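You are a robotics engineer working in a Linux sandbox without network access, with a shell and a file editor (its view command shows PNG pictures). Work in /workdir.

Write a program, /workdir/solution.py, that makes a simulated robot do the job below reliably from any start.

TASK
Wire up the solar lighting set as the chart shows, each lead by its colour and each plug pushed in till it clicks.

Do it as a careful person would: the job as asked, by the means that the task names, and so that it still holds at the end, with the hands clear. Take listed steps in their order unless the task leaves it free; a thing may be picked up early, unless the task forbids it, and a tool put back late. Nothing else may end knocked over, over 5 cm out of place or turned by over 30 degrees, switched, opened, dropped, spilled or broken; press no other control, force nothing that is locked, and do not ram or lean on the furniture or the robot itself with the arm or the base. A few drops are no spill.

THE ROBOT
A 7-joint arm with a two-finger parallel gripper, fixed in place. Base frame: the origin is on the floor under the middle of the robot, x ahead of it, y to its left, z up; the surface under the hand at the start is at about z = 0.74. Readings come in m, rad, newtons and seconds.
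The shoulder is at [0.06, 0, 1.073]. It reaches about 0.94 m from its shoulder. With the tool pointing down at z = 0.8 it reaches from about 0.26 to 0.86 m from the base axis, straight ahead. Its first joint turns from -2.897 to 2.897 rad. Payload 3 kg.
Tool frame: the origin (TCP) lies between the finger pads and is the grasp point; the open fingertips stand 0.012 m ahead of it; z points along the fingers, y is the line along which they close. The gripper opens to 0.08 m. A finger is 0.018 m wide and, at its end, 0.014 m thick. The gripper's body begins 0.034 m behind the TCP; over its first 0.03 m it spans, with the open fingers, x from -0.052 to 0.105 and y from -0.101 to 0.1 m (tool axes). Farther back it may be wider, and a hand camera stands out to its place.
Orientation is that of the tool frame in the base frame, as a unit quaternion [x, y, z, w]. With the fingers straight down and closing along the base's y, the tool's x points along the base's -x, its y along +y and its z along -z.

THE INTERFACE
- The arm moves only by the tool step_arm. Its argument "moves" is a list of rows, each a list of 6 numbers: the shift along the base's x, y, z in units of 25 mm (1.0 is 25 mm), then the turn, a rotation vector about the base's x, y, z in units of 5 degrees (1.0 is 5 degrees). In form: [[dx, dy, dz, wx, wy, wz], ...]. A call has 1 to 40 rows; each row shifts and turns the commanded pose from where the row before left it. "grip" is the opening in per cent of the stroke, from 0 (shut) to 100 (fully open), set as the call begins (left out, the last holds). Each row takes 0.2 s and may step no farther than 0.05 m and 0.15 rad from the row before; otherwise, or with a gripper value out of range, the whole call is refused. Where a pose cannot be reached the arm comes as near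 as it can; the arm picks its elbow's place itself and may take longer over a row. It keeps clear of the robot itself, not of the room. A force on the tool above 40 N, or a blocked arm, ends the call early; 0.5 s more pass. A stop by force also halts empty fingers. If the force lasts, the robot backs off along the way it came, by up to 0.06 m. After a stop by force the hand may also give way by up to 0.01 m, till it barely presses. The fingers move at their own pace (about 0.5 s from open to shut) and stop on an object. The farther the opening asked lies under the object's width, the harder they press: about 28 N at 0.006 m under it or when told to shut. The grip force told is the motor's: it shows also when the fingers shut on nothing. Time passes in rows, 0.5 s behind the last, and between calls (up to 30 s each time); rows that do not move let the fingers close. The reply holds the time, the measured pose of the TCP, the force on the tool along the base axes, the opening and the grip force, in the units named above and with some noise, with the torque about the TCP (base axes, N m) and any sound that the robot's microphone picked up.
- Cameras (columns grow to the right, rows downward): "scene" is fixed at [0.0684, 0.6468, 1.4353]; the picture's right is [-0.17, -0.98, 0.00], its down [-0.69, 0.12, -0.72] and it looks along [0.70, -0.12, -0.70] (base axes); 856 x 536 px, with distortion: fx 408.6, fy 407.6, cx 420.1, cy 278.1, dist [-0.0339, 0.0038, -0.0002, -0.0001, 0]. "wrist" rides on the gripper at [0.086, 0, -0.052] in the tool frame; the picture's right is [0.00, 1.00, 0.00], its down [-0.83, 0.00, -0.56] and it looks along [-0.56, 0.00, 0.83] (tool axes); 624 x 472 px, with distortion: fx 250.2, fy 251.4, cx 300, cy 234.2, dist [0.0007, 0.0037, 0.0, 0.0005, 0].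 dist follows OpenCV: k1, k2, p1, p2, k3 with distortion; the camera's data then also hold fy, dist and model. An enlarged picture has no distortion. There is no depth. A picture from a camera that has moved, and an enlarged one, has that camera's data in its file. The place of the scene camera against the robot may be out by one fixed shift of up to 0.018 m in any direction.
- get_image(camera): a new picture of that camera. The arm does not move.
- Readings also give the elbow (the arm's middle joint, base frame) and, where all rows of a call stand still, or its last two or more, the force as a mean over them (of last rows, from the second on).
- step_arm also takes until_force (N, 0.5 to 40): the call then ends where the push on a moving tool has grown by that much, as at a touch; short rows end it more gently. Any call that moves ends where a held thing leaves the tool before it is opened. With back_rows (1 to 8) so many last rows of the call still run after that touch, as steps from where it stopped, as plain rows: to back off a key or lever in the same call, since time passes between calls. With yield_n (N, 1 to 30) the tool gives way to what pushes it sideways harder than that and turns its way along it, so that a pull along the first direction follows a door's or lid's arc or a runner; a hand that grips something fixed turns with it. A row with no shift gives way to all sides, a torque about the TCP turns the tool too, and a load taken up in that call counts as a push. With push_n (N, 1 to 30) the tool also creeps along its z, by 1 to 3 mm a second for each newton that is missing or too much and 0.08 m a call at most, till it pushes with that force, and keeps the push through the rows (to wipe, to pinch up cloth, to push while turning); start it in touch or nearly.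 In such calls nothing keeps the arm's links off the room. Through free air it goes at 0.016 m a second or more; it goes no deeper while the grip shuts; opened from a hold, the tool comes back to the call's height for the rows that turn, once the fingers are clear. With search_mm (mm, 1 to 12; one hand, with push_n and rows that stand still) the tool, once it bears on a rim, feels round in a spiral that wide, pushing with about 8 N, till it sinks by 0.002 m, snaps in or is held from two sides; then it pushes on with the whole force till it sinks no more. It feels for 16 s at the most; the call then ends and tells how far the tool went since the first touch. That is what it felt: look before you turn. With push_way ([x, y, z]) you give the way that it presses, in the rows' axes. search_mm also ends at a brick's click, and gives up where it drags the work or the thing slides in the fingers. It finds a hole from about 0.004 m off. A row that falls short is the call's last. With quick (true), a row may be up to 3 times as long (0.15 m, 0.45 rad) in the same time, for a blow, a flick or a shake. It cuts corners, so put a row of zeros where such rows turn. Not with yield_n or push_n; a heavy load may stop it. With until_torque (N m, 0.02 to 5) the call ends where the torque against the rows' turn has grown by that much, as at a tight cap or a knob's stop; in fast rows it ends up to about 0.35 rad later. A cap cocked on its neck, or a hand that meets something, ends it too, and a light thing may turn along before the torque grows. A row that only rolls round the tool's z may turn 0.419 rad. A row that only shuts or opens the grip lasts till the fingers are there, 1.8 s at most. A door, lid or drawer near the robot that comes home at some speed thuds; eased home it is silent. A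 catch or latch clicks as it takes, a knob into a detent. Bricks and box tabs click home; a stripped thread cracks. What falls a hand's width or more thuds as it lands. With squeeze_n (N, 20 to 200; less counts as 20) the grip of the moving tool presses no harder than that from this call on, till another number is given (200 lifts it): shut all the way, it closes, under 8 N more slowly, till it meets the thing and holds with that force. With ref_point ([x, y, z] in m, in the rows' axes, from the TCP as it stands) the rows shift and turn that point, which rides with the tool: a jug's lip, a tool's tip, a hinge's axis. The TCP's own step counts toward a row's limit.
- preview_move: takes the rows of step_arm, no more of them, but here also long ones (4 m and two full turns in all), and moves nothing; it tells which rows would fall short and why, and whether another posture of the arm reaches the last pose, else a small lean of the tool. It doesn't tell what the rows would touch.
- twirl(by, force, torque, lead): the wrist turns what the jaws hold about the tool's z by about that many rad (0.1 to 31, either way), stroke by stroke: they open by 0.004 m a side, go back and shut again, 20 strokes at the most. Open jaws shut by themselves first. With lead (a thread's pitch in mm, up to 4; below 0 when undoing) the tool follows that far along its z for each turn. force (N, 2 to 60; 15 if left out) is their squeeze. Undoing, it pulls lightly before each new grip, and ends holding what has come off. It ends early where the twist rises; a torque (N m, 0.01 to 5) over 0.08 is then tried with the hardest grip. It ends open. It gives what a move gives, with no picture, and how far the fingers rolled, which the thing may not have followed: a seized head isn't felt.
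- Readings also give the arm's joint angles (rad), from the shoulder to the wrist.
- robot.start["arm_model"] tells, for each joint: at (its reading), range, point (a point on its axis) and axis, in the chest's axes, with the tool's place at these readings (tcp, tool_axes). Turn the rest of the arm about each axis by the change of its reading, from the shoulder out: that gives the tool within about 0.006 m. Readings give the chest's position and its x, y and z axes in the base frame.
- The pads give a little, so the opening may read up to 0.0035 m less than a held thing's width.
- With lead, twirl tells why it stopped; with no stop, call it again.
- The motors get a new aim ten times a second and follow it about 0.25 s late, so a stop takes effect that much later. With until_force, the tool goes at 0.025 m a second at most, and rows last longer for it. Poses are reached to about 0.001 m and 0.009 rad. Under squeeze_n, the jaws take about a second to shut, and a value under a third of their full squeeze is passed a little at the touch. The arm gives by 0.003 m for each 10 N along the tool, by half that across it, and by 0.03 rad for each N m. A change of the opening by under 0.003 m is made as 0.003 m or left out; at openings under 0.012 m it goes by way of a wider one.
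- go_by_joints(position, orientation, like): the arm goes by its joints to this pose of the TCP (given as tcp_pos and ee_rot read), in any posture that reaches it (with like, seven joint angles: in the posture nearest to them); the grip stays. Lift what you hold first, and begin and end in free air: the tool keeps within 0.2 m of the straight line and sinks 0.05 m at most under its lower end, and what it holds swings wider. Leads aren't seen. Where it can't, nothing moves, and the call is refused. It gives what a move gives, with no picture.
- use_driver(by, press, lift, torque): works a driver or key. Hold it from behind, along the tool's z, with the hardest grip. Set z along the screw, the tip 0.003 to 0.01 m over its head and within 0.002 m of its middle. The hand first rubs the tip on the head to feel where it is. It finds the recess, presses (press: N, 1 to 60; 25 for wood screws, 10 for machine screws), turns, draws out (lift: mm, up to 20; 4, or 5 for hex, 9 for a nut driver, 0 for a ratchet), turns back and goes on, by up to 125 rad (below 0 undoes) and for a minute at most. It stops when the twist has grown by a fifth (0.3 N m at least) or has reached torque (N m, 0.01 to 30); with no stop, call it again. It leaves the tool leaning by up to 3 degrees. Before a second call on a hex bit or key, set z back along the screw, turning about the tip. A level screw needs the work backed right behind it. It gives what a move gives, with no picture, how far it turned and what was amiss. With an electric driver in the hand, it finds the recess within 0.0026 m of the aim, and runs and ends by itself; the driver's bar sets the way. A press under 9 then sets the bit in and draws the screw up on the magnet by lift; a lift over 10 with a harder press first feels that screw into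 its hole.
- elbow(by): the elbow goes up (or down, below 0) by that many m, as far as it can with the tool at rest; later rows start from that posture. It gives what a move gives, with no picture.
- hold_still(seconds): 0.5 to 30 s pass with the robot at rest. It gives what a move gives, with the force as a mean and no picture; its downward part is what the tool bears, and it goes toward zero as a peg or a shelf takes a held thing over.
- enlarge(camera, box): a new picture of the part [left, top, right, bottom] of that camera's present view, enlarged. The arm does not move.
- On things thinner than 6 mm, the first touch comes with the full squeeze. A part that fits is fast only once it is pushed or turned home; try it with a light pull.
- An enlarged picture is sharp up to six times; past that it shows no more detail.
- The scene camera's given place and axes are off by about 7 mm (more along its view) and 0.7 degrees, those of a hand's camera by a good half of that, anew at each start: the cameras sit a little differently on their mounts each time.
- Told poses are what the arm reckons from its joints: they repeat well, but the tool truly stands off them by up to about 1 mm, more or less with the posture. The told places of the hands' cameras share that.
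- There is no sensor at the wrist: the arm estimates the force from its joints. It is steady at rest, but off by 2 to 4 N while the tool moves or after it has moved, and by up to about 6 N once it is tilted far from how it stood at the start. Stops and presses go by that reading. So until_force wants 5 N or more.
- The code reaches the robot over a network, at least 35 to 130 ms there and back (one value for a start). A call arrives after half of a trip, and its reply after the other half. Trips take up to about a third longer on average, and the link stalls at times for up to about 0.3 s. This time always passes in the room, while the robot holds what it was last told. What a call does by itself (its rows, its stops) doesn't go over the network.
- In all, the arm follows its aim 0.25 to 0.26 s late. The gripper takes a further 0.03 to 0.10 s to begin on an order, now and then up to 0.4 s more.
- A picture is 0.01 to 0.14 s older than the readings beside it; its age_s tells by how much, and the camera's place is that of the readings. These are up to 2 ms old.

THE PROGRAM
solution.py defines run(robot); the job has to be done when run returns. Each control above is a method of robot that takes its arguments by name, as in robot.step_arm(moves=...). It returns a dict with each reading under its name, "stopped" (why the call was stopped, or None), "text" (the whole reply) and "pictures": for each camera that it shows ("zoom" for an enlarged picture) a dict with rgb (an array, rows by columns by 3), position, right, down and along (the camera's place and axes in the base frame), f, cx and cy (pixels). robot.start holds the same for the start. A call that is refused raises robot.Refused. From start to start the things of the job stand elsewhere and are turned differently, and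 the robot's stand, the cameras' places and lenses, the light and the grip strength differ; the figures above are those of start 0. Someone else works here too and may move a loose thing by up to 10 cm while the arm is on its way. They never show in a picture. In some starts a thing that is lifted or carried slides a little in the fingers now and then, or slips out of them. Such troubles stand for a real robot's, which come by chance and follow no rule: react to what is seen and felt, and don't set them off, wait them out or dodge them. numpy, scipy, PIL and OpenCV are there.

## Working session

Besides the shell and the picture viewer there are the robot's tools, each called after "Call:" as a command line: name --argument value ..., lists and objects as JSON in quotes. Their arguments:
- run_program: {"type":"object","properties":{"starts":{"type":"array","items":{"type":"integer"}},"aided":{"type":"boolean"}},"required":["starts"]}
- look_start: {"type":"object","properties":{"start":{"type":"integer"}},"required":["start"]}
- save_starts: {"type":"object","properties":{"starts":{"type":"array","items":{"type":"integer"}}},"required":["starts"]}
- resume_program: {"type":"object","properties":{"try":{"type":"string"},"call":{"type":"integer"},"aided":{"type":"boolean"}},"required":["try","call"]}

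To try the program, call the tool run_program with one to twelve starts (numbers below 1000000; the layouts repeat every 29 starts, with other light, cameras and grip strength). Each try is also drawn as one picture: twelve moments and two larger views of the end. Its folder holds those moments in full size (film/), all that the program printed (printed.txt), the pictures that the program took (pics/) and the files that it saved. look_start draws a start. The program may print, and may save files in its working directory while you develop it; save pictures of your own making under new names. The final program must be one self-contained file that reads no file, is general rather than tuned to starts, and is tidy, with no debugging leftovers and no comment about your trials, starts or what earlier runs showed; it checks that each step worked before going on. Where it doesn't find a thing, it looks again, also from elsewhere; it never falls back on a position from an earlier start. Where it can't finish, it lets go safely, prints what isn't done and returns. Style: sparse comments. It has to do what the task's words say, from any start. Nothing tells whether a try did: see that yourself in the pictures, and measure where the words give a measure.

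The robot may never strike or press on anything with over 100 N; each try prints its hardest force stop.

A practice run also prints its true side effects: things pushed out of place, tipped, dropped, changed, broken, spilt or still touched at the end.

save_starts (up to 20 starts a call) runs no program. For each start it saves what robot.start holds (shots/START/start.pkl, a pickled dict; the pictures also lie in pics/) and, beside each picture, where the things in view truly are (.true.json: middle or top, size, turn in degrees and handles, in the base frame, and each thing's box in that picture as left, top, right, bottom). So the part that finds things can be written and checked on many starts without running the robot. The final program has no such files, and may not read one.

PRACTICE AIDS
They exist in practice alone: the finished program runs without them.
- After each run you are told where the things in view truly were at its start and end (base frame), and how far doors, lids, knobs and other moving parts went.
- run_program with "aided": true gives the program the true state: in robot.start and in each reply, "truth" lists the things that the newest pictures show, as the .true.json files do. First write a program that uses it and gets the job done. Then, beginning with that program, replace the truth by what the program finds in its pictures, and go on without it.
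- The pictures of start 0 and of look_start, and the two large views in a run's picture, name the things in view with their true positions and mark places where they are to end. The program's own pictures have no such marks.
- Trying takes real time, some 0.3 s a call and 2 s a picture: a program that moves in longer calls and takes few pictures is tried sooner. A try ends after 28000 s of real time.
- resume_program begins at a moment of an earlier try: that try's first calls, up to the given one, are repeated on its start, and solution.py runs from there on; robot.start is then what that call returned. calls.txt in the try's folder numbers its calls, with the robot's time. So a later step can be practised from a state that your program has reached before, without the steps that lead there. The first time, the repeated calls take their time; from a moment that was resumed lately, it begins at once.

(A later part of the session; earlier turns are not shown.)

Call:
run_program --starts '[85,89,66,68,99,75,67,84,86,80,71,56]' --aided true

```text
start 85: the program ran to its end; ended at 624 s after 366 calls; force stops 0; side effects: none; picture: runs/028_start85/film.png
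truly, at the start (base frame, m): yellow lead middle [0.505, -0.356, 0.744]; yellow plug middle [0.605, -0.29, 0.746], turned -70.0 degrees; yellow plug middle [0.609, -0.371, 0.747], turned -77.0 degrees; yellow lead middle [0.465, 0.03, 0.743]; yellow plug middle [0.558, 0.094, 0.746], turned -76.0 degrees; yellow plug middle [0.577, 0.017, 0.746], turned -76.0 degrees; red lead middle [0.569, -0.173, 0.743]; red plug middle [0.668, -0.112, 0.746], turned -79.0 degrees; red plug middle [0.676, -0.191, 0.746], turned -79.0 degrees; white lead middle [0.573, -0.422, 0.743]; white plug middle [0.686, -0.426, 0.746], turned -113.0 degrees; white plug middle [0.655, -0.499, 0.746], turned -112.0 degrees; white lead middle [0.584, -0.177, 0.745]; white plug middle [0.695, -0.154, 0.746], turned -99.0 degrees; white plug middle [0.682, -0.231, 0.746], turned -98.0 degrees
truly, at the end (base frame, m): yellow lead middle [0.626, -0.071, 0.76]; yellow plug middle [0.726, -0.032, 0.78], turned -90.0 degrees; yellow plug middle [0.726, -0.11, 0.779], turned -90.0 degrees; yellow lead middle [0.623, 0.051, 0.76]; yellow plug middle [0.726, 0.095, 0.78], turned -90.0 degrees; yellow plug middle [0.726, 0.012, 0.78], turned -90.0 degrees; red lead middle [0.626, -0.234, 0.758]; red plug middle [0.726, -0.16, 0.78], turned -90.0 degrees; red plug middle [0.726, -0.31, 0.78], turned -90.0 degrees; white lead middle [0.623, -0.482, 0.76]; white plug middle [0.726, -0.442, 0.78], turned -89.0 degrees; white plug middle [0.726, -0.515, 0.779], turned -90.0 degrees; white lead middle [0.632, -0.306, 0.759]; white plug middle [0.726, -0.21, 0.78], turned -90.0 degrees; white plug middle [0.726, -0.398, 0.78], turned -89.0 degrees
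                                                                                                                                                                                                                                                                                                                                                                                                                                                                                                                                                                                                                                                                                                                                                                                                                                                                                                                                                                                                                                                                                                                                                                                                                                                                                                                                                                                                                                                                                                                                                                                                                                                                                                                                                                                                                                                                                                                                                                                                                                                                                                                                                                                                                                                                                                                                                                                                                                                                                                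                                      
END seated [0, 1, 2, 3, 4, 5, 6, 7, 8, 9] calls 366 real 849

start 89: the program ran to its end; ended at 571 s after 325 calls; force stops 0; side effects: none; picture: runs/028_start89/film.png
truly, at the start (base frame, m): yellow lead middle [0.515, 0.335, 0.743]; yellow plug middle [0.6, 0.409, 0.746], turned -69.0 degrees; yellow plug middle [0.628, 0.333, 0.746], turned -70.0 degrees; yellow lead middle [0.224, 0.627, 0.743]; yellow plug middle [0.301, 0.71, 0.746], turned -64.0 degrees; yellow plug middle [0.336, 0.638, 0.746], turned -64.0 degrees; red lead middle [0.39, 0.412, 0.744]; red plug middle [0.372, 0.528, 0.746], turned -9.0 degrees; red plug middle [0.45, 0.501, 0.746], turned -10.0 degrees; white lead middle [0.685, 0.168, 0.743]; white plug middle [0.744, 0.263, 0.746], turned -52.0 degrees; white plug middle [0.793, 0.2, 0.746], turned -52.0 degrees; white lead middle [0.471, 0.384, 0.746]; white plug middle [0.503, 0.493, 0.746], turned -35.0 degrees; white plug middle [0.565, 0.443, 0.747], turned -37.0 degrees
truly, at the end (base frame, m): yellow lead middle [0.422, 0.533, 0.755]; yellow plug middle [0.465, 0.632, 0.78], turned -45.0 degrees; yellow plug middle [0.52, 0.577, 0.779], turned -45.0 degrees; yellow lead middle [0.333, 0.618, 0.76]; yellow plug middle [0.375, 0.722, 0.78], turned -45.0 degrees; yellow plug middle [0.434, 0.663, 0.78], turned -45.0 degrees; red lead middle [0.54, 0.415, 0.76]; red plug middle [0.556, 0.541, 0.78], turned -45.0 degrees; red plug middle [0.662, 0.435, 0.78], turned -45.0 degrees; white lead middle [0.707, 0.245, 0.759]; white plug middle [0.755, 0.342, 0.78], turned -45.0 degrees; white plug middle [0.807, 0.29, 0.779], turned -45.0 degrees; white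 lead middle [0.589, 0.373, 0.76]; white plug middle [0.591, 0.506, 0.78], turned -44.0 degrees; white plug middle [0.724, 0.373, 0.78], turned -45.0 degrees
                                                                                                                                                                                                                                                                                                                                                                                                                                                                                                                                                                                                                                                                                                                                                                                                                                                                                                                                                                                                                                                                                                                                                                                                                                                                                                                                                                                                                                                                                                                                                                                                                                                                                                                                                                                                                                                                                                                                                                                                                                                                                                                                                                                                                                                                                                                                  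                                                                                                                                                                                                    
END seated [0, 1, 2, 3, 4, 5, 6, 7, 8, 9] calls 325 real 777

start 66: the program ran to its end; ended at 550 s after 323 calls; force stops 0; side effects: none; picture: runs/028_start66/film.png
truly, at the start (base frame, m): yellow lead middle [0.494, -0.138, 0.743]; yellow plug middle [0.606, -0.137, 0.746], turned -111.0 degrees; yellow plug middle [0.578, -0.212, 0.746], turned -111.0 degrees; yellow lead middle [0.403, 0.242, 0.743]; yellow plug middle [0.515, 0.24, 0.746], turned -112.0 degrees; yellow plug middle [0.486, 0.166, 0.746], turned -112.0 degrees; red lead middle [0.479, 0.036, 0.744]; red plug middle [0.566, 0.107, 0.746], turned -70.0 degrees; red plug middle [0.592, 0.032, 0.747], turned -72.0 degrees; white lead middle [0.436, -0.25, 0.743]; white plug middle [0.547, -0.264, 0.746], turned -118.0 degrees; white plug middle [0.51, -0.335, 0.746], turned -118.0 degrees; white lead middle [0.487, -0.03, 0.744]; white plug middle [0.598, -0.009, 0.746], turned -100.0 degrees; white plug middle [0.583, -0.087, 0.746], turned -102.0 degrees
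truly, at the end (base frame, m): yellow lead middle [0.574, 0.066, 0.76]; yellow plug middle [0.676, 0.118, 0.78], turned -90.0 degrees; yellow plug middle [0.676, 0.04, 0.78], turned -90.0 degrees; yellow lead middle [0.573, 0.206, 0.76]; yellow plug middle [0.676, 0.245, 0.78], turned -90.0 degrees; yellow plug middle [0.676, 0.162, 0.78], turned -90.0 degrees; red lead middle [0.576, -0.087, 0.759]; red plug middle [0.676, -0.01, 0.78], turned -90.0 degrees; red plug middle [0.676, -0.16, 0.78], turned -90.0 degrees; white lead middle [0.573, -0.326, 0.76]; white plug middle [0.676, -0.292, 0.78], turned -90.0 degrees; white plug middle [0.676, -0.365, 0.78], turned -90.0 degrees; white lead middle [0.58, -0.156, 0.759]; white plug middle [0.676, -0.06, 0.78], turned -90.0 degrees; white plug middle [0.676, -0.248, 0.78], turned -90.0 degrees
                                                                                                                                                                                                                                                                                                                                                                                                                                                                                                                                                                                                                                                                                                                                                                                                                                                                                                                                                                                                                                                                                                                                                                                                                                                                                                                                                                                                                                                                                                                                                                                                    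                                                                                                                                                                                                                                                                                                                                                                                                                                                                                                                                                                                                                                                                                                                                                                                                                                                                                                                                  
END seated [0, 1, 2, 3, 4, 5, 6, 7, 8, 9] calls 323 real 730

start 68: the program ran to its end; ended at 614 s after 345 calls; force stops 0; side effects: none; picture: runs/028_start68/film.png
truly, at the start (base frame, m): yellow lead middle [0.54, -0.309, 0.744]; yellow plug middle [0.619, -0.229, 0.746], turned -63.0 degrees; yellow plug middle [0.653, -0.301, 0.746], turned -66.0 degrees; yellow lead middle [0.556, 0.177, 0.743]; yellow plug middle [0.666, 0.201, 0.746], turned -98.0 degrees; yellow plug middle [0.655, 0.122, 0.746], turned -98.0 degrees; red lead middle [0.576, -0.002, 0.743]; red plug middle [0.671, 0.059, 0.746], turned -78.0 degrees; red plug middle [0.688, -0.019, 0.746], turned -78.0 degrees; white lead middle [0.558, -0.383, 0.744]; white plug middle [0.676, -0.391, 0.746], turned -110.0 degrees; white plug middle [0.636, -0.448, 0.746], turned -106.0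 degrees; white lead middle [0.537, -0.14, 0.743]; white plug middle [0.642, -0.1, 0.746], turned -90.0 degrees; white plug middle [0.642, -0.179, 0.746], turned -90.0 degrees
truly, at the end (base frame, m): yellow lead middle [0.622, 0.031, 0.76]; yellow plug middle [0.726, 0.068, 0.78], turned -90.0 degrees; yellow plug middle [0.726, -0.01, 0.78], turned -91.0 degrees; yellow lead middle [0.623, 0.156, 0.76]; yellow plug middle [0.726, 0.195, 0.78], turned -90.0 degrees; yellow plug middle [0.726, 0.112, 0.78], turned -90.0 degrees; red lead middle [0.627, -0.132, 0.759]; red plug middle [0.726, -0.06, 0.78], turned -90.0 degrees; red plug middle [0.726, -0.21, 0.78], turned -90.0 degrees; white lead middle [0.623, -0.376, 0.759]; white plug middle [0.726, -0.342, 0.779], turned -90.0 degrees; white plug middle [0.726, -0.415, 0.78], turned -90.0 degrees; white lead middle [0.632, -0.204, 0.765]; white plug middle [0.726, -0.11, 0.78], turned -90.0 degrees; white plug middle [0.726, -0.298, 0.779], turned -90.0 degrees
                                                                                                                                                                                                                                                                                                                                                                                                                                                                                                                                                                                                                                                                                                                                                                                                                                                                                                                                                                                                                                                                                                                                                                                                                                                                                                                                                                                                               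                                                                                                                                                                                                                                                                                                                                                                                                                                                                                                                                                                                                                                                                                                                                                                                                                                                                                                                                                                                                                                                                                                                       
END seated [0, 1, 2, 3, 4, 5, 6, 7, 8, 9] calls 345 real 805

start 99: the program ran to its end; ended at 615 s after 352 calls; force stops 0; side effects: none; picture: runs/028_start99/film.png
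truly, at the start (base frame, m): yellow lead middle [0.574, -0.086, 0.744]; yellow plug middle [0.686, -0.105, 0.746], turned -115.0 degrees; yellow plug middle [0.645, -0.17, 0.746], turned -120.0 degrees; yellow lead middle [0.501, 0.246, 0.743]; yellow plug middle [0.603, 0.294, 0.746], turned -86.0 degrees; yellow plug middle [0.609, 0.214, 0.746], turned -86.0 degrees; red lead middle [0.518, 0.088, 0.744]; red plug middle [0.601, 0.174, 0.746], turned -65.0 degrees; red plug middle [0.625, 0.092, 0.747], turned -60.0 degrees; white lead middle [0.494, -0.272, 0.743]; white plug middle [0.604, -0.248, 0.746], turned -99.0 degrees; white plug middle [0.592, -0.327, 0.746], turned -99.0 degrees; white lead middle [0.566, 0.005, 0.745]; white plug middle [0.681, 0.04, 0.746], turned -92.0 degrees; white plug middle [0.661, -0.037, 0.746], turned -88.0 degrees
truly, at the end (base frame, m): yellow lead middle [0.622, 0.128, 0.76]; yellow plug middle [0.726, 0.168, 0.78], turned -90.0 degrees; yellow plug middle [0.726, 0.09, 0.78], turned -90.0 degrees; yellow lead middle [0.624, 0.263, 0.76]; yellow plug middle [0.726, 0.295, 0.78], turned -90.0 degrees; yellow plug middle [0.726, 0.212, 0.78], turned -90.0 degrees; red lead middle [0.626, -0.034, 0.759]; red plug middle [0.726, 0.04, 0.78], turned -90.0 degrees; red plug middle [0.726, -0.11, 0.78], turned -90.0 degrees; white lead middle [0.623, -0.276, 0.76]; white plug middle [0.726, -0.242, 0.78], turned -90.0 degrees; white plug middle [0.726, -0.315, 0.78], turned -90.0 degrees; white lead middle [0.653, -0.105, 0.77]; white plug middle [0.725, -0.01, 0.779], turned 91.0 degrees; white plug middle [0.726, -0.198, 0.78], turned 90.0 degrees
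                                                                                                                                                                                                                                                                                                                                                                                                                                                                                                                                                                                                                                                                                                                                                                                                                                                                                                                                                                                                                                                                                                                                                                                                                                                                                                                                                                                                                                                                                                                                                                                                                                                                                                                                                                                                                                                                                                                                                                                                                                                                                                                                                                                                                                                                                                                                                                                                                                                                                                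                                      
END seated [0, 1, 2, 3, 4, 5, 6, 7, 8, 9] calls 352 real 880

start 75: the program ran to its end; ended at 509 s after 297 calls; force stops 0; side effects: none; picture: runs/028_start75/film.png
truly, at the start (base frame, m): yellow lead middle [0.449, -0.252, 0.745]; yellow plug middle [0.565, -0.2, 0.746], turned -75.0 degrees; yellow plug middle [0.537, -0.27, 0.748], turned -73.0 degrees; yellow lead middle [0.507, -0.013, 0.744]; yellow plug middle [0.617, 0.028, 0.746], turned -86.0 degrees; yellow plug middle [0.609, -0.051, 0.746], turned -89.0 degrees; red lead middle [0.556, -0.025, 0.744]; red plug middle [0.666, -0.017, 0.746], turned -104.0 degrees; red plug middle [0.648, -0.092, 0.746], turned -108.0 degrees; white lead middle [0.535, -0.345, 0.743]; white plug middle [0.647, -0.345, 0.746], turned -110.0 degrees; white plug middle [0.619, -0.419, 0.746], turned -111.0 degrees; white lead middle [0.495, -0.137, 0.744]; white plug middle [0.635, -0.152, 0.746], turned -110.0 degrees; white plug middle [0.492, -0.264, 0.747], turned -156.0 degrees
truly, at the end (base frame, m): yellow lead middle [0.622, -0.069, 0.76]; yellow plug middle [0.726, -0.032, 0.78], turned -90.0 degrees; yellow plug middle [0.726, -0.11, 0.779], turned -90.0 degrees; yellow lead middle [0.623, 0.056, 0.76]; yellow plug middle [0.726, 0.095, 0.779], turned -90.0 degrees; yellow plug middle [0.726, 0.012, 0.78], turned -90.0 degrees; red lead middle [0.625, -0.236, 0.759]; red plug middle [0.726, -0.16, 0.78], turned -90.0 degrees; red plug middle [0.726, -0.31, 0.78], turned -90.0 degrees; white lead middle [0.623, -0.481, 0.76]; white plug middle [0.726, -0.442, 0.78], turned -90.0 degrees; white plug middle [0.726, -0.515, 0.78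], turned -90.0 degrees; white lead middle [0.63, -0.303, 0.759]; white plug middle [0.726, -0.21, 0.78], turned -90.0 degrees; white plug middle [0.726, -0.398, 0.78], turned -90.0 degrees
                                                                                                                                                                                                                                                                                                                                                                                                                                                                                                                                                                                                                                                                                                                                                                                                                                                                                                                                                                                                                                                                                                                                                                                                                                                                                                                                                                                                                                                                                                                                                                                                                                                                                                                                                                                                                                                                                                                                                                                                                                                                                                                                                                                                                                                                                                  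                                                                                                                                                                                                                                    
END seated [0, 1, 2, 3, 4, 5, 6, 7, 8, 9] calls 297 real 691

start 67: the program ran to its end; ended at 676 s after 385 calls; force stops 0; side effects: none; picture: runs/028_start67/film.png
truly, at the start (base frame, m): yellow lead middle [0.518, -0.363, 0.744]; yellow plug middle [0.621, -0.322, 0.746], turned -86.0 degrees; yellow plug middle [0.626, -0.4, 0.747], turned -95.0 degrees; yellow lead middle [0.569, 0.062, 0.743]; yellow plug middle [0.657, 0.131, 0.746], turned -73.0 degrees; yellow plug middle [0.681, 0.055, 0.746], turned -73.0 degrees; red lead middle [0.58, -0.078, 0.743]; red plug middle [0.664, -0.001, 0.746], turned -67.0 degrees; red plug middle [0.691, -0.076, 0.746], turned -69.0 degrees; white lead middle [0.572, -0.449, 0.743]; white plug middle [0.682, -0.47, 0.746], turned -122.0 degrees; white plug middle [0.641, -0.538, 0.746], turned -121.0 degrees; white lead middle [0.524, -0.129, 0.744]; white plug middle [0.639, -0.134, 0.747], turned -107.0 degrees; white plug middle [0.603, -0.206, 0.746], turned -112.0 degrees
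truly, at the end (base frame, m): yellow lead middle [0.622, 0.051, 0.76]; yellow plug middle [0.726, 0.095, 0.78], turned -90.0 degrees; yellow plug middle [0.726, 0.012, 0.779], turned -90.0 degrees; yellow lead middle [0.622, -0.069, 0.76]; yellow plug middle [0.726, -0.032, 0.78], turned -90.0 degrees; yellow plug middle [0.726, -0.11, 0.78], turned -90.0 degrees; red lead middle [0.627, -0.226, 0.76]; red plug middle [0.726, -0.16, 0.78], turned -90.0 degrees; red plug middle [0.726, -0.31, 0.779], turned -90.0 degrees; white lead middle [0.624, -0.486, 0.76]; white plug middle [0.726, -0.442, 0.779], turned -89.0 degrees; white plug middle [0.726, -0.515, 0.78], turned -89.0 degrees; white lead middle [0.63, -0.303, 0.758]; white plug middle [0.726, -0.21, 0.78], turned -90.0 degrees; white plug middle [0.726, -0.398, 0.78], turned -90.0 degrees
                                                                                                                                                                                                                                                                                                                                                                                                                                                                                                                                                                                                                                                                                                                                                                                                                                                                                                                                                                                                                                                                                                                                                                                                                                                                                                                                                                                                                                                                                                                                                                                               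                                                                                                                                                                                                                                                                                                                                                                                                                                                                                                                                                                                                                                                                                                                                                                                                                                                                                                                                       
END seated [0, 1, 2, 3, 4, 5, 6, 7, 8, 9] calls 385 real 918

start 84: the program ran to its end; ended at 558 s after 323 calls; force stops 0; side effects: none; picture: runs/028_start84/film.png
truly, at the start (base frame, m): yellow lead middle [0.592, 0.192, 0.745]; yellow plug middle [0.643, 0.29, 0.75], turned -50.0 degrees; yellow plug middle [0.706, 0.224, 0.746], turned -57.0 degrees; yellow lead middle [0.369, 0.453, 0.743]; yellow plug middle [0.359, 0.567, 0.746], turned -14.0 degrees; yellow plug middle [0.427, 0.543, 0.747], turned -10.0 degrees; red lead middle [0.437, 0.451, 0.744]; red plug middle [0.503, 0.541, 0.746], turned -55.0 degrees; red plug middle [0.547, 0.476, 0.746], turned -60.0 degrees; white lead middle [0.732, 0.104, 0.743]; white plug middle [0.797, 0.196, 0.746], turned -56.0 degrees; white plug middle [0.841, 0.13, 0.746], turned -56.0 degrees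; white lead middle [0.579, 0.266, 0.743]; white plug middle [0.59, 0.378, 0.746], turned -26.0 degrees; white plug middle [0.661, 0.343, 0.746], turned -27.0 degrees
truly, at the end (base frame, m): yellow lead middle [0.488, 0.463, 0.759]; yellow plug middle [0.536, 0.561, 0.779], turned -45.0 degrees; yellow plug middle [0.591, 0.506, 0.78], turned -45.0 degrees; yellow lead middle [0.404, 0.547, 0.759]; yellow plug middle [0.446, 0.651, 0.78], turned -45.0 degrees; yellow plug middle [0.505, 0.592, 0.78], turned -45.0 degrees; red lead middle [0.606, 0.349, 0.759]; red plug middle [0.626, 0.471, 0.78], turned -45.0 degrees; red plug middle [0.732, 0.365, 0.78], turned -45.0 degrees; white lead middle [0.776, 0.175, 0.759]; white plug middle [0.826, 0.271, 0.78], turned -45.0 degrees; white plug middle [0.877, 0.22, 0.78], turned -45.0 degrees; white lead middle [0.7, 0.303, 0.786]; white plug middle [0.661, 0.434, 0.78], turned -44.0 degrees; white plug middle [0.795, 0.302, 0.78], turned -45.0 degrees
                                                                                                                                                                                                                                                                                                                                                                                                                                                                                                                                                                                                                                                                                                                                                                                                                                                                                                                                                                                                                                                                                                                                                                                                                                                                                                                                                                                                                                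                                                                                                                                                                                                                                                                                                                                                                                                                                                                                                                                                                                                                                                                                                                                                                                                                                                                                                                                                                                                                                                                                                      
END seated [0, 1, 2, 3, 4, 5, 6, 7, 8, 9] calls 323 real 765

start 86: the program ran to its end; ended at 568 s after 327 calls; force stops 0; side effects: none; picture: runs/028_start86/film.png
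truly, at the start (base frame, m): yellow lead middle [0.473, -0.239, 0.743]; yellow plug middle [0.585, -0.237, 0.746], turned -110.0 degrees; yellow plug middle [0.558, -0.312, 0.746], turned -110.0 degrees; yellow lead middle [0.502, 0.183, 0.743]; yellow plug middle [0.611, 0.156, 0.746], turned -125.0 degrees; yellow plug middle [0.565, 0.09, 0.746], turned -125.0 degrees; red lead middle [0.492, 0.011, 0.743]; red plug middle [0.604, 0.027, 0.746], turned -103.0 degrees; red plug middle [0.586, -0.051, 0.746], turned -103.0 degrees; white lead middle [0.525, -0.388, 0.743]; white plug middle [0.638, -0.386, 0.746], turned -110.0 degrees; white plug middle [0.611, -0.461, 0.746], turned -110.0 degrees; white lead middle [0.475, -0.094, 0.743]; white plug middle [0.587, -0.104, 0.746], turned -116.0 degrees; white plug middle [0.552, -0.176, 0.746], turned -116.0 degrees
truly, at the end (base frame, m): yellow lead middle [0.572, -0.018, 0.76]; yellow plug middle [0.676, 0.018, 0.78], turned -90.0 degrees; yellow plug middle [0.676, -0.06, 0.78], turned -90.0 degrees; yellow lead middle [0.573, 0.107, 0.759]; yellow plug middle [0.676, 0.145, 0.78], turned -90.0 degrees; yellow plug middle [0.676, 0.062, 0.78], turned -90.0 degrees; red lead middle [0.575, -0.187, 0.76]; red plug middle [0.676, -0.11, 0.78], turned -90.0 degrees; red plug middle [0.676, -0.26, 0.78], turned -90.0 degrees; white lead middle [0.573, -0.426, 0.76]; white plug middle [0.676, -0.392, 0.78], turned -90.0 degrees; white plug middle [0.676, -0.465, 0.78], turned -90.0 degrees; white lead middle [0.58, -0.256, 0.759]; white plug middle [0.676, -0.16, 0.78], turned -90.0 degrees; white plug middle [0.676, -0.348, 0.78], turned -90.0 degrees
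                                                                                                                                                                                                                                                                                                                                                                                                                                                                                                                                                                                                                                                                                                                                                                                                                                                                                                                                                                                                                                                                                                                                                                                                                                                                                                                                                                                                                                                                                                                                                                                                                                                                                                                                                                                                                                                                                                                                                                                                                                                                                                                                                                                                                                                                                                                                                                                                                                                                                                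                                      
END seated [0, 1, 2, 3, 4, 5, 6, 7, 8, 9] calls 327 real 783

start 80: the program ran to its end; ended at 652 s after 368 calls; force stops 0; side effects: none; picture: runs/028_start80/film.png
truly, at the start (base frame, m): yellow lead middle [0.502, -0.218, 0.743]; yellow plug middle [0.612, -0.196, 0.746], turned -99.0 degrees; yellow plug middle [0.599, -0.275, 0.746], turned -99.0 degrees; yellow lead middle [0.449, 0.035, 0.744]; yellow plug middle [0.519, 0.123, 0.746], turned -60.0 degrees; yellow plug middle [0.561, 0.052, 0.747], turned -61.0 degrees; red lead middle [0.535, 0.042, 0.749]; red plug middle [0.636, 0.078, 0.746], turned -105.0 degrees; red plug middle [0.616, 0.001, 0.746], turned -105.0 degrees; white lead middle [0.568, -0.408, 0.743]; white plug middle [0.667, -0.353, 0.746], turned -82.0 degrees; white plug middle [0.678, -0.432, 0.746], turned -82.0 degrees; white lead middle [0.573, -0.063, 0.743]; white plug middle [0.685, -0.081, 0.746], turned -120.0 degrees; white plug middle [0.644, -0.15, 0.746], turned -120.0 degrees
truly, at the end (base frame, m): yellow lead middle [0.633, 0.035, 0.775]; yellow plug middle [0.726, 0.068, 0.78], turned -90.0 degrees; yellow plug middle [0.726, -0.01, 0.78], turned -90.0 degrees; yellow lead middle [0.623, 0.159, 0.758]; yellow plug middle [0.726, 0.195, 0.78], turned -90.0 degrees; yellow plug middle [0.726, 0.112, 0.779], turned -89.0 degrees; red lead middle [0.633, -0.15, 0.765]; red plug middle [0.726, -0.06, 0.78], turned -90.0 degrees; red plug middle [0.726, -0.21, 0.78], turned -90.0 degrees; white lead middle [0.623, -0.381, 0.76]; white plug middle [0.726, -0.342, 0.78], turned -90.0 degrees; white plug middle [0.726, -0.415, 0.78], turned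 -90.0 degrees; white lead middle [0.632, -0.205, 0.759]; white plug middle [0.726, -0.11, 0.78], turned -91.0 degrees; white plug middle [0.726, -0.298, 0.78], turned -90.0 degrees
                                                                                                                                                                                                                                                                                                                                                                                                                                                                                                                                                                                                                                                                                                                                                                                                                                                                                                                                                                                                                                                                                                                                                                                                                                                                                                                                                                                                                                                                                                                                                                                                                                                                                                                                                                                                                                                                                                                                                                                                                                                                                                                                                                                                                                                                                                          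                                                                                                                                                                                                                            
END seated [0, 1, 2, 3, 4, 5, 6, 7, 8, 9] calls 367 real 859

start 71: the program ran to its end; ended at 656 s after 407 calls; force stops 0; side effects: none; picture: runs/028_start71/film.png
truly, at the start (base frame, m): yellow lead middle [0.559, 0.3, 0.743]; yellow plug middle [0.645, 0.374, 0.746], turned -70.0 degrees; yellow plug middle [0.672, 0.299, 0.746], turned -70.0 degrees; yellow lead middle [0.262, 0.591, 0.743]; yellow plug middle [0.322, 0.686, 0.746], turned -53.0 degrees; yellow plug middle [0.37, 0.623, 0.746], turned -53.0 degrees; red lead middle [0.433, 0.435, 0.745]; red plug middle [0.47, 0.54, 0.746], turned -40.0 degrees; red plug middle [0.51, 0.505, 0.747], turned -28.0 degrees; white lead middle [0.646, 0.164, 0.743]; white plug middle [0.707, 0.259, 0.746], turned -54.0 degrees; white plug middle [0.755, 0.195, 0.746], turned -54.0 degrees; white lead middle [0.46, 0.396, 0.743]; white plug middle [0.559, 0.45, 0.746], turned -82.0 degrees; white plug middle [0.57, 0.371, 0.746], turned -82.0 degrees
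truly, at the end (base frame, m): yellow lead middle [0.456, 0.494, 0.761]; yellow plug middle [0.501, 0.596, 0.78], turned -45.0 degrees; yellow plug middle [0.556, 0.541, 0.78], turned -45.0 degrees; yellow lead middle [0.369, 0.583, 0.76]; yellow plug middle [0.411, 0.686, 0.78], turned -45.0 degrees; yellow plug middle [0.469, 0.628, 0.78], turned -45.0 degrees; red lead middle [0.577, 0.38, 0.759]; red plug middle [0.591, 0.506, 0.78], turned -45.0 degrees; red plug middle [0.697, 0.4, 0.78], turned -45.0 degrees; white lead middle [0.742, 0.209, 0.759]; white plug middle [0.79, 0.306, 0.78], turned -45.0 degrees; white plug middle [0.842, 0.255, 0.78], turned -44.0 degrees; white lead middle [0.624, 0.338, 0.758]; white plug middle [0.626, 0.47, 0.78], turned -45.0 degrees; white plug middle [0.759, 0.338, 0.78], turned -45.0 degrees
                                                                                                                                                                                                                                                                                                                                                                                                                                                                                                                                                                                                                                                                                                                                                                                                                                                                                                                                                                                                                                                                                                                                                                                                                                                                                                                                                                                                                                                                                                                                                                                                           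                                                                                                                                                                                                                                                                                                                                                                                                                                                                                                                                                                                                                                                                                                                                                                                                                                                                                                                           
END seated [0, 1, 2, 3, 4, 5, 6, 7, 8, 9] calls 407 real 932

start 56: the program ran to its end; ended at 648 s after 390 calls; force stops 1, the hardest at 40 N; side effects: none; picture: runs/028_start56/film.png
truly, at the start (base frame, m): yellow lead middle [0.505, -0.356, 0.744]; yellow plug middle [0.605, -0.29, 0.746], turned -70.0 degrees; yellow plug middle [0.609, -0.371, 0.747], turned -77.0 degrees; yellow lead middle [0.465, 0.03, 0.743]; yellow plug middle [0.558, 0.094, 0.746], turned -76.0 degrees; yellow plug middle [0.577, 0.017, 0.746], turned -76.0 degrees; red lead middle [0.569, -0.173, 0.743]; red plug middle [0.668, -0.112, 0.746], turned -79.0 degrees; red plug middle [0.676, -0.191, 0.746], turned -79.0 degrees; white lead middle [0.573, -0.422, 0.743]; white plug middle [0.686, -0.426, 0.746], turned -113.0 degrees; white plug middle [0.655, -0.499, 0.746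], turned -112.0 degrees; white lead middle [0.584, -0.177, 0.745]; white plug middle [0.695, -0.154, 0.746], turned -99.0 degrees; white plug middle [0.682, -0.231, 0.746], turned -98.0 degrees
truly, at the end (base frame, m): yellow lead middle [0.622, -0.073, 0.76]; yellow plug middle [0.726, -0.032, 0.78], turned -90.0 degrees; yellow plug middle [0.725, -0.11, 0.779], turned -90.0 degrees; yellow lead middle [0.623, 0.054, 0.76]; yellow plug middle [0.726, 0.095, 0.78], turned -90.0 degrees; yellow plug middle [0.726, 0.012, 0.78], turned -90.0 degrees; red lead middle [0.625, -0.234, 0.759]; red plug middle [0.726, -0.16, 0.78], turned -90.0 degrees; red plug middle [0.726, -0.31, 0.779], turned -89.0 degrees; white lead middle [0.623, -0.481, 0.76]; white plug middle [0.726, -0.442, 0.78], turned -90.0 degrees; white plug middle [0.726, -0.515, 0.78], turned -90.0 degrees; white lead middle [0.63, -0.305, 0.758]; white plug middle [0.726, -0.21, 0.78], turned -90.0 degrees; white plug middle [0.726, -0.398, 0.78], turned -90.0 degrees
                                                                                                                                                                                                                                                                                                                                                                                                                                                                                                                                                                                                                                                                                                                                                                                                                                                                                                                                                                                                                                                                                                                                                                                                                                                                                                                                                                                            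                                                                                                                                                                                                                                                                                                                                                                                                                                                                                                                                                                                                                                                                                                                                                                                                                                                                                                                                                                                                                                                                                                                                          
END seated [0, 1, 2, 3, 4, 5, 6, 7, 8, 9] calls 390 real 945
```

```bash
cd /workdir && ls && cat lg.sh && ./lg.sh 028_start56 q | head -120
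```

```text
__pycache__
build.sh
cam.py
dv.py
e1.py
e2.py
e3.py
e4.py
e5.py
e6.py
e7.py
ed.py
final.py
jl.py
lay.py
lg.sh
lib0.py
mkres.py
mont.py
pics
ring.py
runs
shim.py
shots
solution.py
src
src_v1
src_v2
start0
sv.py
t1.py
t10.py
t11.py
t12.py
t13.py
t14.py
t15.py
t16.py
t17.py
t18.py
t19.py
t2.py
t20.py
t21.py
t22.py
t23.py
t3.py
t4.py
t5.py
t6.py
t7.py
t8.py
t9.py
tmp
x1.py
x2.py
x3.py
x4.py
x5.py
x6.py
x7.py
x8.py
#!/bin/bash
# compact log; second argument: only the unusual lines
grep -v '^ *$' runs/$1/printed.txt | sed -e 's/stopped in row [0-9]*: the force on the tool changed by as much as was aske/TOUCH/' -e 's/step_arm //' -e 's/stopped=None //' -e 's/heard=None //' -e 's/  fit \(#[0-9]*\) [A-Z]\[[^]]*\] ->/ fit \1/' | grep -v -e 'heard=snap' | if [ -n "$2" ]; then grep -v -e '^ fit.*q=\(0.[789]\|1\)' -e 'insert.*True' -e ' grasp .*w=0.0\(11\|03\|02\)' -e '^survey.*n=10 $' -e '^board' -e '^All five'; else cat; fi | cut -c1-150
  grasp #43 g171 s211 z16 y14 w=0.0120 
  found #82 ahead -0.4 left -0.1 up 0.0 yaw 0
  cable #95 Y True g298 s-174 z13 y-84 -> g324 s140 z17 y-90 top 262
  grasp #134 g59 s-228 z16 y-6 w=0.0120 
  found #151 ahead -0.3 left -0.9 up 0.0 yaw 0
  cable #163 Y True g326 s152 z13 y76 -> g346 s140 z17 y90 top 269
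  hindrance #168 (row 19: the arm is stretched; short by 0.004 m and 0.035 ra
  hindrance #169 (row 18: the arm is stretched; short by 0.025 m and 0.244 ra
  hindrance #170 (row 19: the arm is stretched; short by 0.012 m and 0.105 ra
  hindrance #171 (row 18: the arm is stretched; short by 0.039 m and 0.367 ra
  hindrance #172 (row 20: the arm is stretched; short by 0.005 m and 0.052 ra
  found #177 ahead 1.0 left 1.3 up 0.0 yaw 0
   #178 stopped=stopped in row 29: the force on the tool passed its limit at 40 N (the F=[-2.1, 1.2, 2.2] w=0.0157 
  BLOCKED #178 g92 s-29 z13 y172 w=0.0157 [ 0.0009  0.0004  0.0503  0.0016 -0.0004  0.006 ]
  cable #182 W True g90 s-28 z13 y-8 -> g397 s-19 z17 y-119 top 424
  hindrance #189 (row 19: the arm is stretched; short by 0.005 m and 0.052 ra
  hindrance #190 (row 17: the arm is stretched; short by 0.027 m and 0.279 ra
  hindrance #191 (row 19: the arm is stretched; short by 0.013 m and 0.122 ra
  hindrance #192 (row 17: the arm is stretched; short by 0.038 m and 0.349 ra
  hindrance #193 (row 19: the arm is stretched; short by 0.005 m and 0.035 ra
  hindrance #194 (row 17: the arm is stretched; short by 0.031 m and 0.262 ra
  cable #194 W False g92 s-28 z13 y-9 -> g397 s-19 z17 y-119 top 424
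  grasp #230 g181 s190 z16 y48 w=0.0120 
  hindrance #245 (row 19: the arm is stretched; short by 0.013 m and 0.105 ra
  hindrance #246 (row 17: the arm is stretched; short by 0.012 m and 0.105 ra
  hindrance #247 (row 19: the arm is stretched; short by 0.032 m and 0.244 ra
  hindrance #248 (row 17: the arm is stretched; short by 0.031 m and 0.244 ra
  hindrance #249 (row 21: the arm is stretched; short by 0.024 m and 0.244 ra
  hindrance #250 (row 18: the arm is stretched; short by 0.022 m and 0.227 ra
  cable #250 W False g97 s-29 z13 y-6 -> g435 s-190 z17 y-90 top 418
  grasp #262 g67 s-33 z16 y-8 w=0.0121 
  found #285 ahead -0.0 left -0.1 up 0.0 yaw 0
  cable #297 R True g234 s15 z13 y-88 -> g354 s20 z17 y-90 top 262
  found #306 ahead 0.1 left 0.7 up 0.0 yaw 0
  cable #318 R True g355 s6 z13 y-72 -> g409 s5 z17 y-90 top 272
END seated [0, 1, 2, 3, 4, 5, 6, 7, 8, 9] calls 390 real 945
```

```bash
cd /workdir && wc -l src/*.py && cat src/a_base.py && cat build.sh
```

```text
  224 src/a_base.py
  147 src/b_board.py
   71 src/c_chart.py
  293 src/d_leads.py
  365 src/e_room.py
  331 src/f_job.py
 1431 total
"""Wires the solar lighting set: reads the chart, then plugs in each lead end by end."""
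import itertools

import cv2
import numpy as np
from scipy import ndimage
from scipy.optimize import least_squares
from scipy.spatial import cKDTree
from scipy.spatial.transform import Rotation

TABLE = 0.74
UP = np.array([0.0, 0.0, 1.0])
COLOURS = ("yellow", "red", "white")

# The hand camera in the tool frame; its axes are right, down, along.
CAMERA_AT = np.array([0.086, 0.0, -0.052])
CAMERA_LEAN = np.radians(34.3)
CAMERA_AXES = np.array([[0.0, 1.0, 0.0],
                        [-np.cos(CAMERA_LEAN), 0.0, -np.sin(CAMERA_LEAN)],
                        [-np.sin(CAMERA_LEAN), 0.0, np.cos(CAMERA_LEAN)]])

# The set's parts (m).
SOCKETS = 10
SOCKET_HEIGHT = 0.040
SOCKET_RADIUS = 0.0032
BOARD_LEDGE = 0.003
PLUG_RADIUS = 0.0065
PLUG_BODY = 0.028
PLUG_PIN = 0.009
PLUG_LENGTH = 0.038
CABLE_RADIUS = 0.0022
CABLE_LENGTH = 0.355
CABLE_STEP = 0.003


class GiveUp(Exception):
    pass


def heading(yaw):
    return np.array([np.cos(yaw), np.sin(yaw), 0.0])


def wrap(angle):
    return (angle + np.pi) % (2 * np.pi) - np.pi


def tool_axes(yaw, tilt, roll=0.0):
    """Fingers down, leaning by tilt toward the heading yaw, with the camera behind them."""
    turn = Rotation.from_euler("ZXY", [yaw, roll, -tilt]).as_matrix()
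    return turn * np.array([-1.0, 1.0, -1.0])


def pose(position, yaw, tilt, roll=0.0):
    return np.r_[position, yaw, tilt, roll]


def shifted(start, by):
    return np.r_[start[:3] + by, start[3:]]


def camera_pose(target, distance, yaw, elevation, roll=0.0):
    """The tool pose that has the target in the middle of the picture."""
    tilt = np.pi / 2 - CAMERA_LEAN - elevation
    axes = tool_axes(yaw, tilt, roll)
    return pose(target - axes @ (CAMERA_AT + distance * CAMERA_AXES[2]), yaw, tilt, roll)


class Arm:
    """Moves through poses [x, y, z, yaw, tilt, roll] and keeps track of the commanded one."""

    def __init__(self, robot):
        self.robot = robot
        self.aim = np.zeros(6)
        self.sounds = ""
        self.take(robot.start)
        self.aim = self.now.copy()

    def take(self, reply):
        self.reply = reply
        self.tcp = np.array(reply["tcp_pos"], float)
        self.axes = Rotation.from_quat(reply["ee_rot"]).as_matrix()
        yaw, roll, pitch = Rotation.from_matrix(self.axes * np.array([-1.0, 1.0, -1.0])).as_euler("ZXY")
        self.now = pose(self.tcp, self.aim[3] + wrap(yaw - self.aim[3]), -pitch, roll)
        self.force = np.array(reply["ft_force"], float)
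        self.width = reply["gripper_width"]
        self.sounds += str(reply.get("heard", ""))

    def rows(self, poses, speed, turn=0.12):
        rows, last = [], self.aim
        for goal in poses:
            change = goal - last
            count = int(max(1, np.ceil(np.linalg.norm(change[:3]) / speed),
                            np.ceil(np.linalg.norm(change[3:]) / turn)))
            frames = [tool_axes(*(last + change * i / count)[3:]) for i in range(count + 1)]
            for before, after in zip(frames, frames[1:]):
                rotation = Rotation.from_matrix(after @ before.T).as_rotvec()
                rows.append(np.r_[change[:3] / count / 0.025, rotation / np.radians(5)].tolist())
            last = goal
        return rows

    def step(self, *poses, speed=0.04, **options):
        """Runs through the poses as commanded; False if the arm was stopped on the way."""
        rows = self.rows(poses, speed)
        self.aim = poses[-1].copy()
        for first in range(0, len(rows), 40):
            self.take(self.robot.step_arm(moves=rows[first:first + 40], **options))
            if self.reply["stopped"] or "out of reach" in self.reply["text"]:
                self.aim = self.now.copy()
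                return False
        return True

    def near(self, goal, distance=0.003, angle=0.02):
        return (np.linalg.norm(self.now[:3] - goal[:3]) < distance
                and np.abs(self.now[3:] - goal[3:]).max() < angle)

    def move(self, *poses, **options):
        """A move through free air; True if the last pose was reached."""
        if not self.step(*poses, **options):
            return False
        if not self.near(poses[-1]):
            self.aim = self.now.copy()
            self.step(poses[-1], **options)
        return self.near(poses[-1])

    def settle(self, goal):
        """Takes up what the arm lacks of a pose that it has just gone to."""
        for _ in range(2):
            if not self.near(goal, 0.0006, 0.012):
                self.aim = self.now.copy()
                self.step(goal)

    def hindrance(self, *poses):
        """Why the arm would fall short on its way through the poses; empty if it wouldn't."""
        for speed, turn in ((0.04, 0.12), (0.1, 0.25), (0.3, 0.5), (1.0, 1.0)):
            rows = self.rows(poses, speed, turn)
            if len(rows) <= 40:
                break
        text = self.robot.preview_move(moves=rows[:40])["text"]
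        return text if "fall short" in text else ""

    def swing(self, goal, elbow):
        """Takes up the pose with the elbow out to one side (1 or -1) or up (0); for free air only."""
        bearing = np.arctan2(goal[1], goal[0])
        like = np.array([bearing + 1.6 * elbow, 0.65 if elbow else -0.1, -1.85 * elbow, 2.0, 0.5 * elbow, 1.55,
                         bearing - goal[3] - 0.5 * elbow])
        if self.near(goal) and np.abs(like - self.reply["joint angles"]).max() < 0.6:
            return True
        try:
            self.take(self.robot.go_by_joints(position=goal[:3].tolist(), like=like.tolist(),
                                              orientation=Rotation.from_matrix(tool_axes(*goal[3:])).as_quat().tolist()))
        except self.robot.Refused:
            return False
        self.now[3] = goal[3] + wrap(self.now[3] - goal[3])
        self.aim = self.now.copy()
        return self.move(goal)

    def grip(self, opening):
        return self.step(self.aim, grip=min(100.0, opening / 0.0008))


class View:
    """A picture of the hand camera; mount is the camera's place and misturn in its own axes."""

    def __init__(self, picture, tcp, mount):
        self.rgb = picture.get("rgb")
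        self.focal = np.array([picture["f"], picture.get("fy", picture["f"])], float)
        self.middle = np.array([picture["cx"], picture["cy"]], float)
        self.told_axes = np.array([picture["right"], picture["down"], picture["along"]], float)
        self.tcp = tcp
        self.remount(mount)

    def remount(self, mount):
        self.place = self.tcp + mount[:3] @ self.told_axes
        self.axes = Rotation.from_rotvec(mount[3:]).as_matrix() @ self.told_axes

    def project(self, points):
        local = (points - self.place) @ self.axes.T
        return local[..., :2] / np.maximum(local[..., 2:], 1e-4) * self.focal + self.middle

    def sees(self, points):
        pixels = self.project(points)
        return ((pixels >= 1) & (pixels <= np.array(self.rgb.shape[1::-1]) - 2)).all(-1)

    def sample(self, points, image=None):
        """The picture's values at a 2D array of points; zero outside it."""
        pixels = np.clip(self.project(points), -9, 9999).astype(np.float32)
        image = self.rgb if image is None else image
        return cv2.remap(image.astype(np.float32), pixels, None, cv2.INTER_LINEAR)


class Camera:
    def __init__(self, arm):
        self.arm = arm
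        picture = arm.robot.start["pictures"]["wrist"]
        self.lens = {key: picture[key] for key in ("f", "cx", "cy")}
        self.size = np.array(picture["rgb"].shape[1::-1])
        self.mount = np.r_[CAMERA_AXES @ CAMERA_AT, np.zeros(3)]
        self.cloth = None

    def look(self, points=None):
        """Takes a picture, enlarged so that the given points just fit into it."""
        robot = self.arm.robot
        if points is None:
            return View(robot.get_image(camera="wrist")["pictures"]["wrist"], self.arm.tcp, self.mount)
        right, down, along = CAMERA_AXES @ self.arm.axes.T
        whole = View(dict(self.lens, right=right, down=down, along=along), self.arm.tcp, self.mount)
        pixels = np.clip(whole.project(np.reshape(points, (-1, 3))), 0, self.size)
        low, high = pixels.min(0), pixels.max(0)
        span = self.size * np.clip(((high - low) / self.size).max(), 1 / 6, 0.9)
        corner = np.clip((low + high - span) / 2, 0, self.size - span)
        box = [int(round(value)) for value in np.r_[corner, corner + span]]
        return View(robot.enlarge(camera="wrist", box=box)["pictures"]["zoom"], self.arm.tcp, self.mount)


def grid(origin, across, down, columns, rows):
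    return origin + np.multiply.outer(columns, across)[None] + np.multiply.outer(rows, down)[:, None]


def cloth_colour(rgb):
    """The colour of the green table top, the reference for all other colours."""
    pixels = rgb.reshape(-1, 3).astype(float)
    green = (pixels[:, 1] > 1.12 * pixels[:, 0]) & (pixels[:, 1] > 1.02 * pixels[:, 2]) & (pixels[:, 1] > 30)
    return np.median(pixels[green], 0) if green.sum() > 500 else None
#!/bin/bash
cd /workdir; cat src/[a-y]_*.py > final.py
if [ "$1" = final ]; then cp final.py solution.py; else cat final.py shim.py $1 > solution.py; fi
python3 -m py_compile solution.py && wc -l solution.py
```

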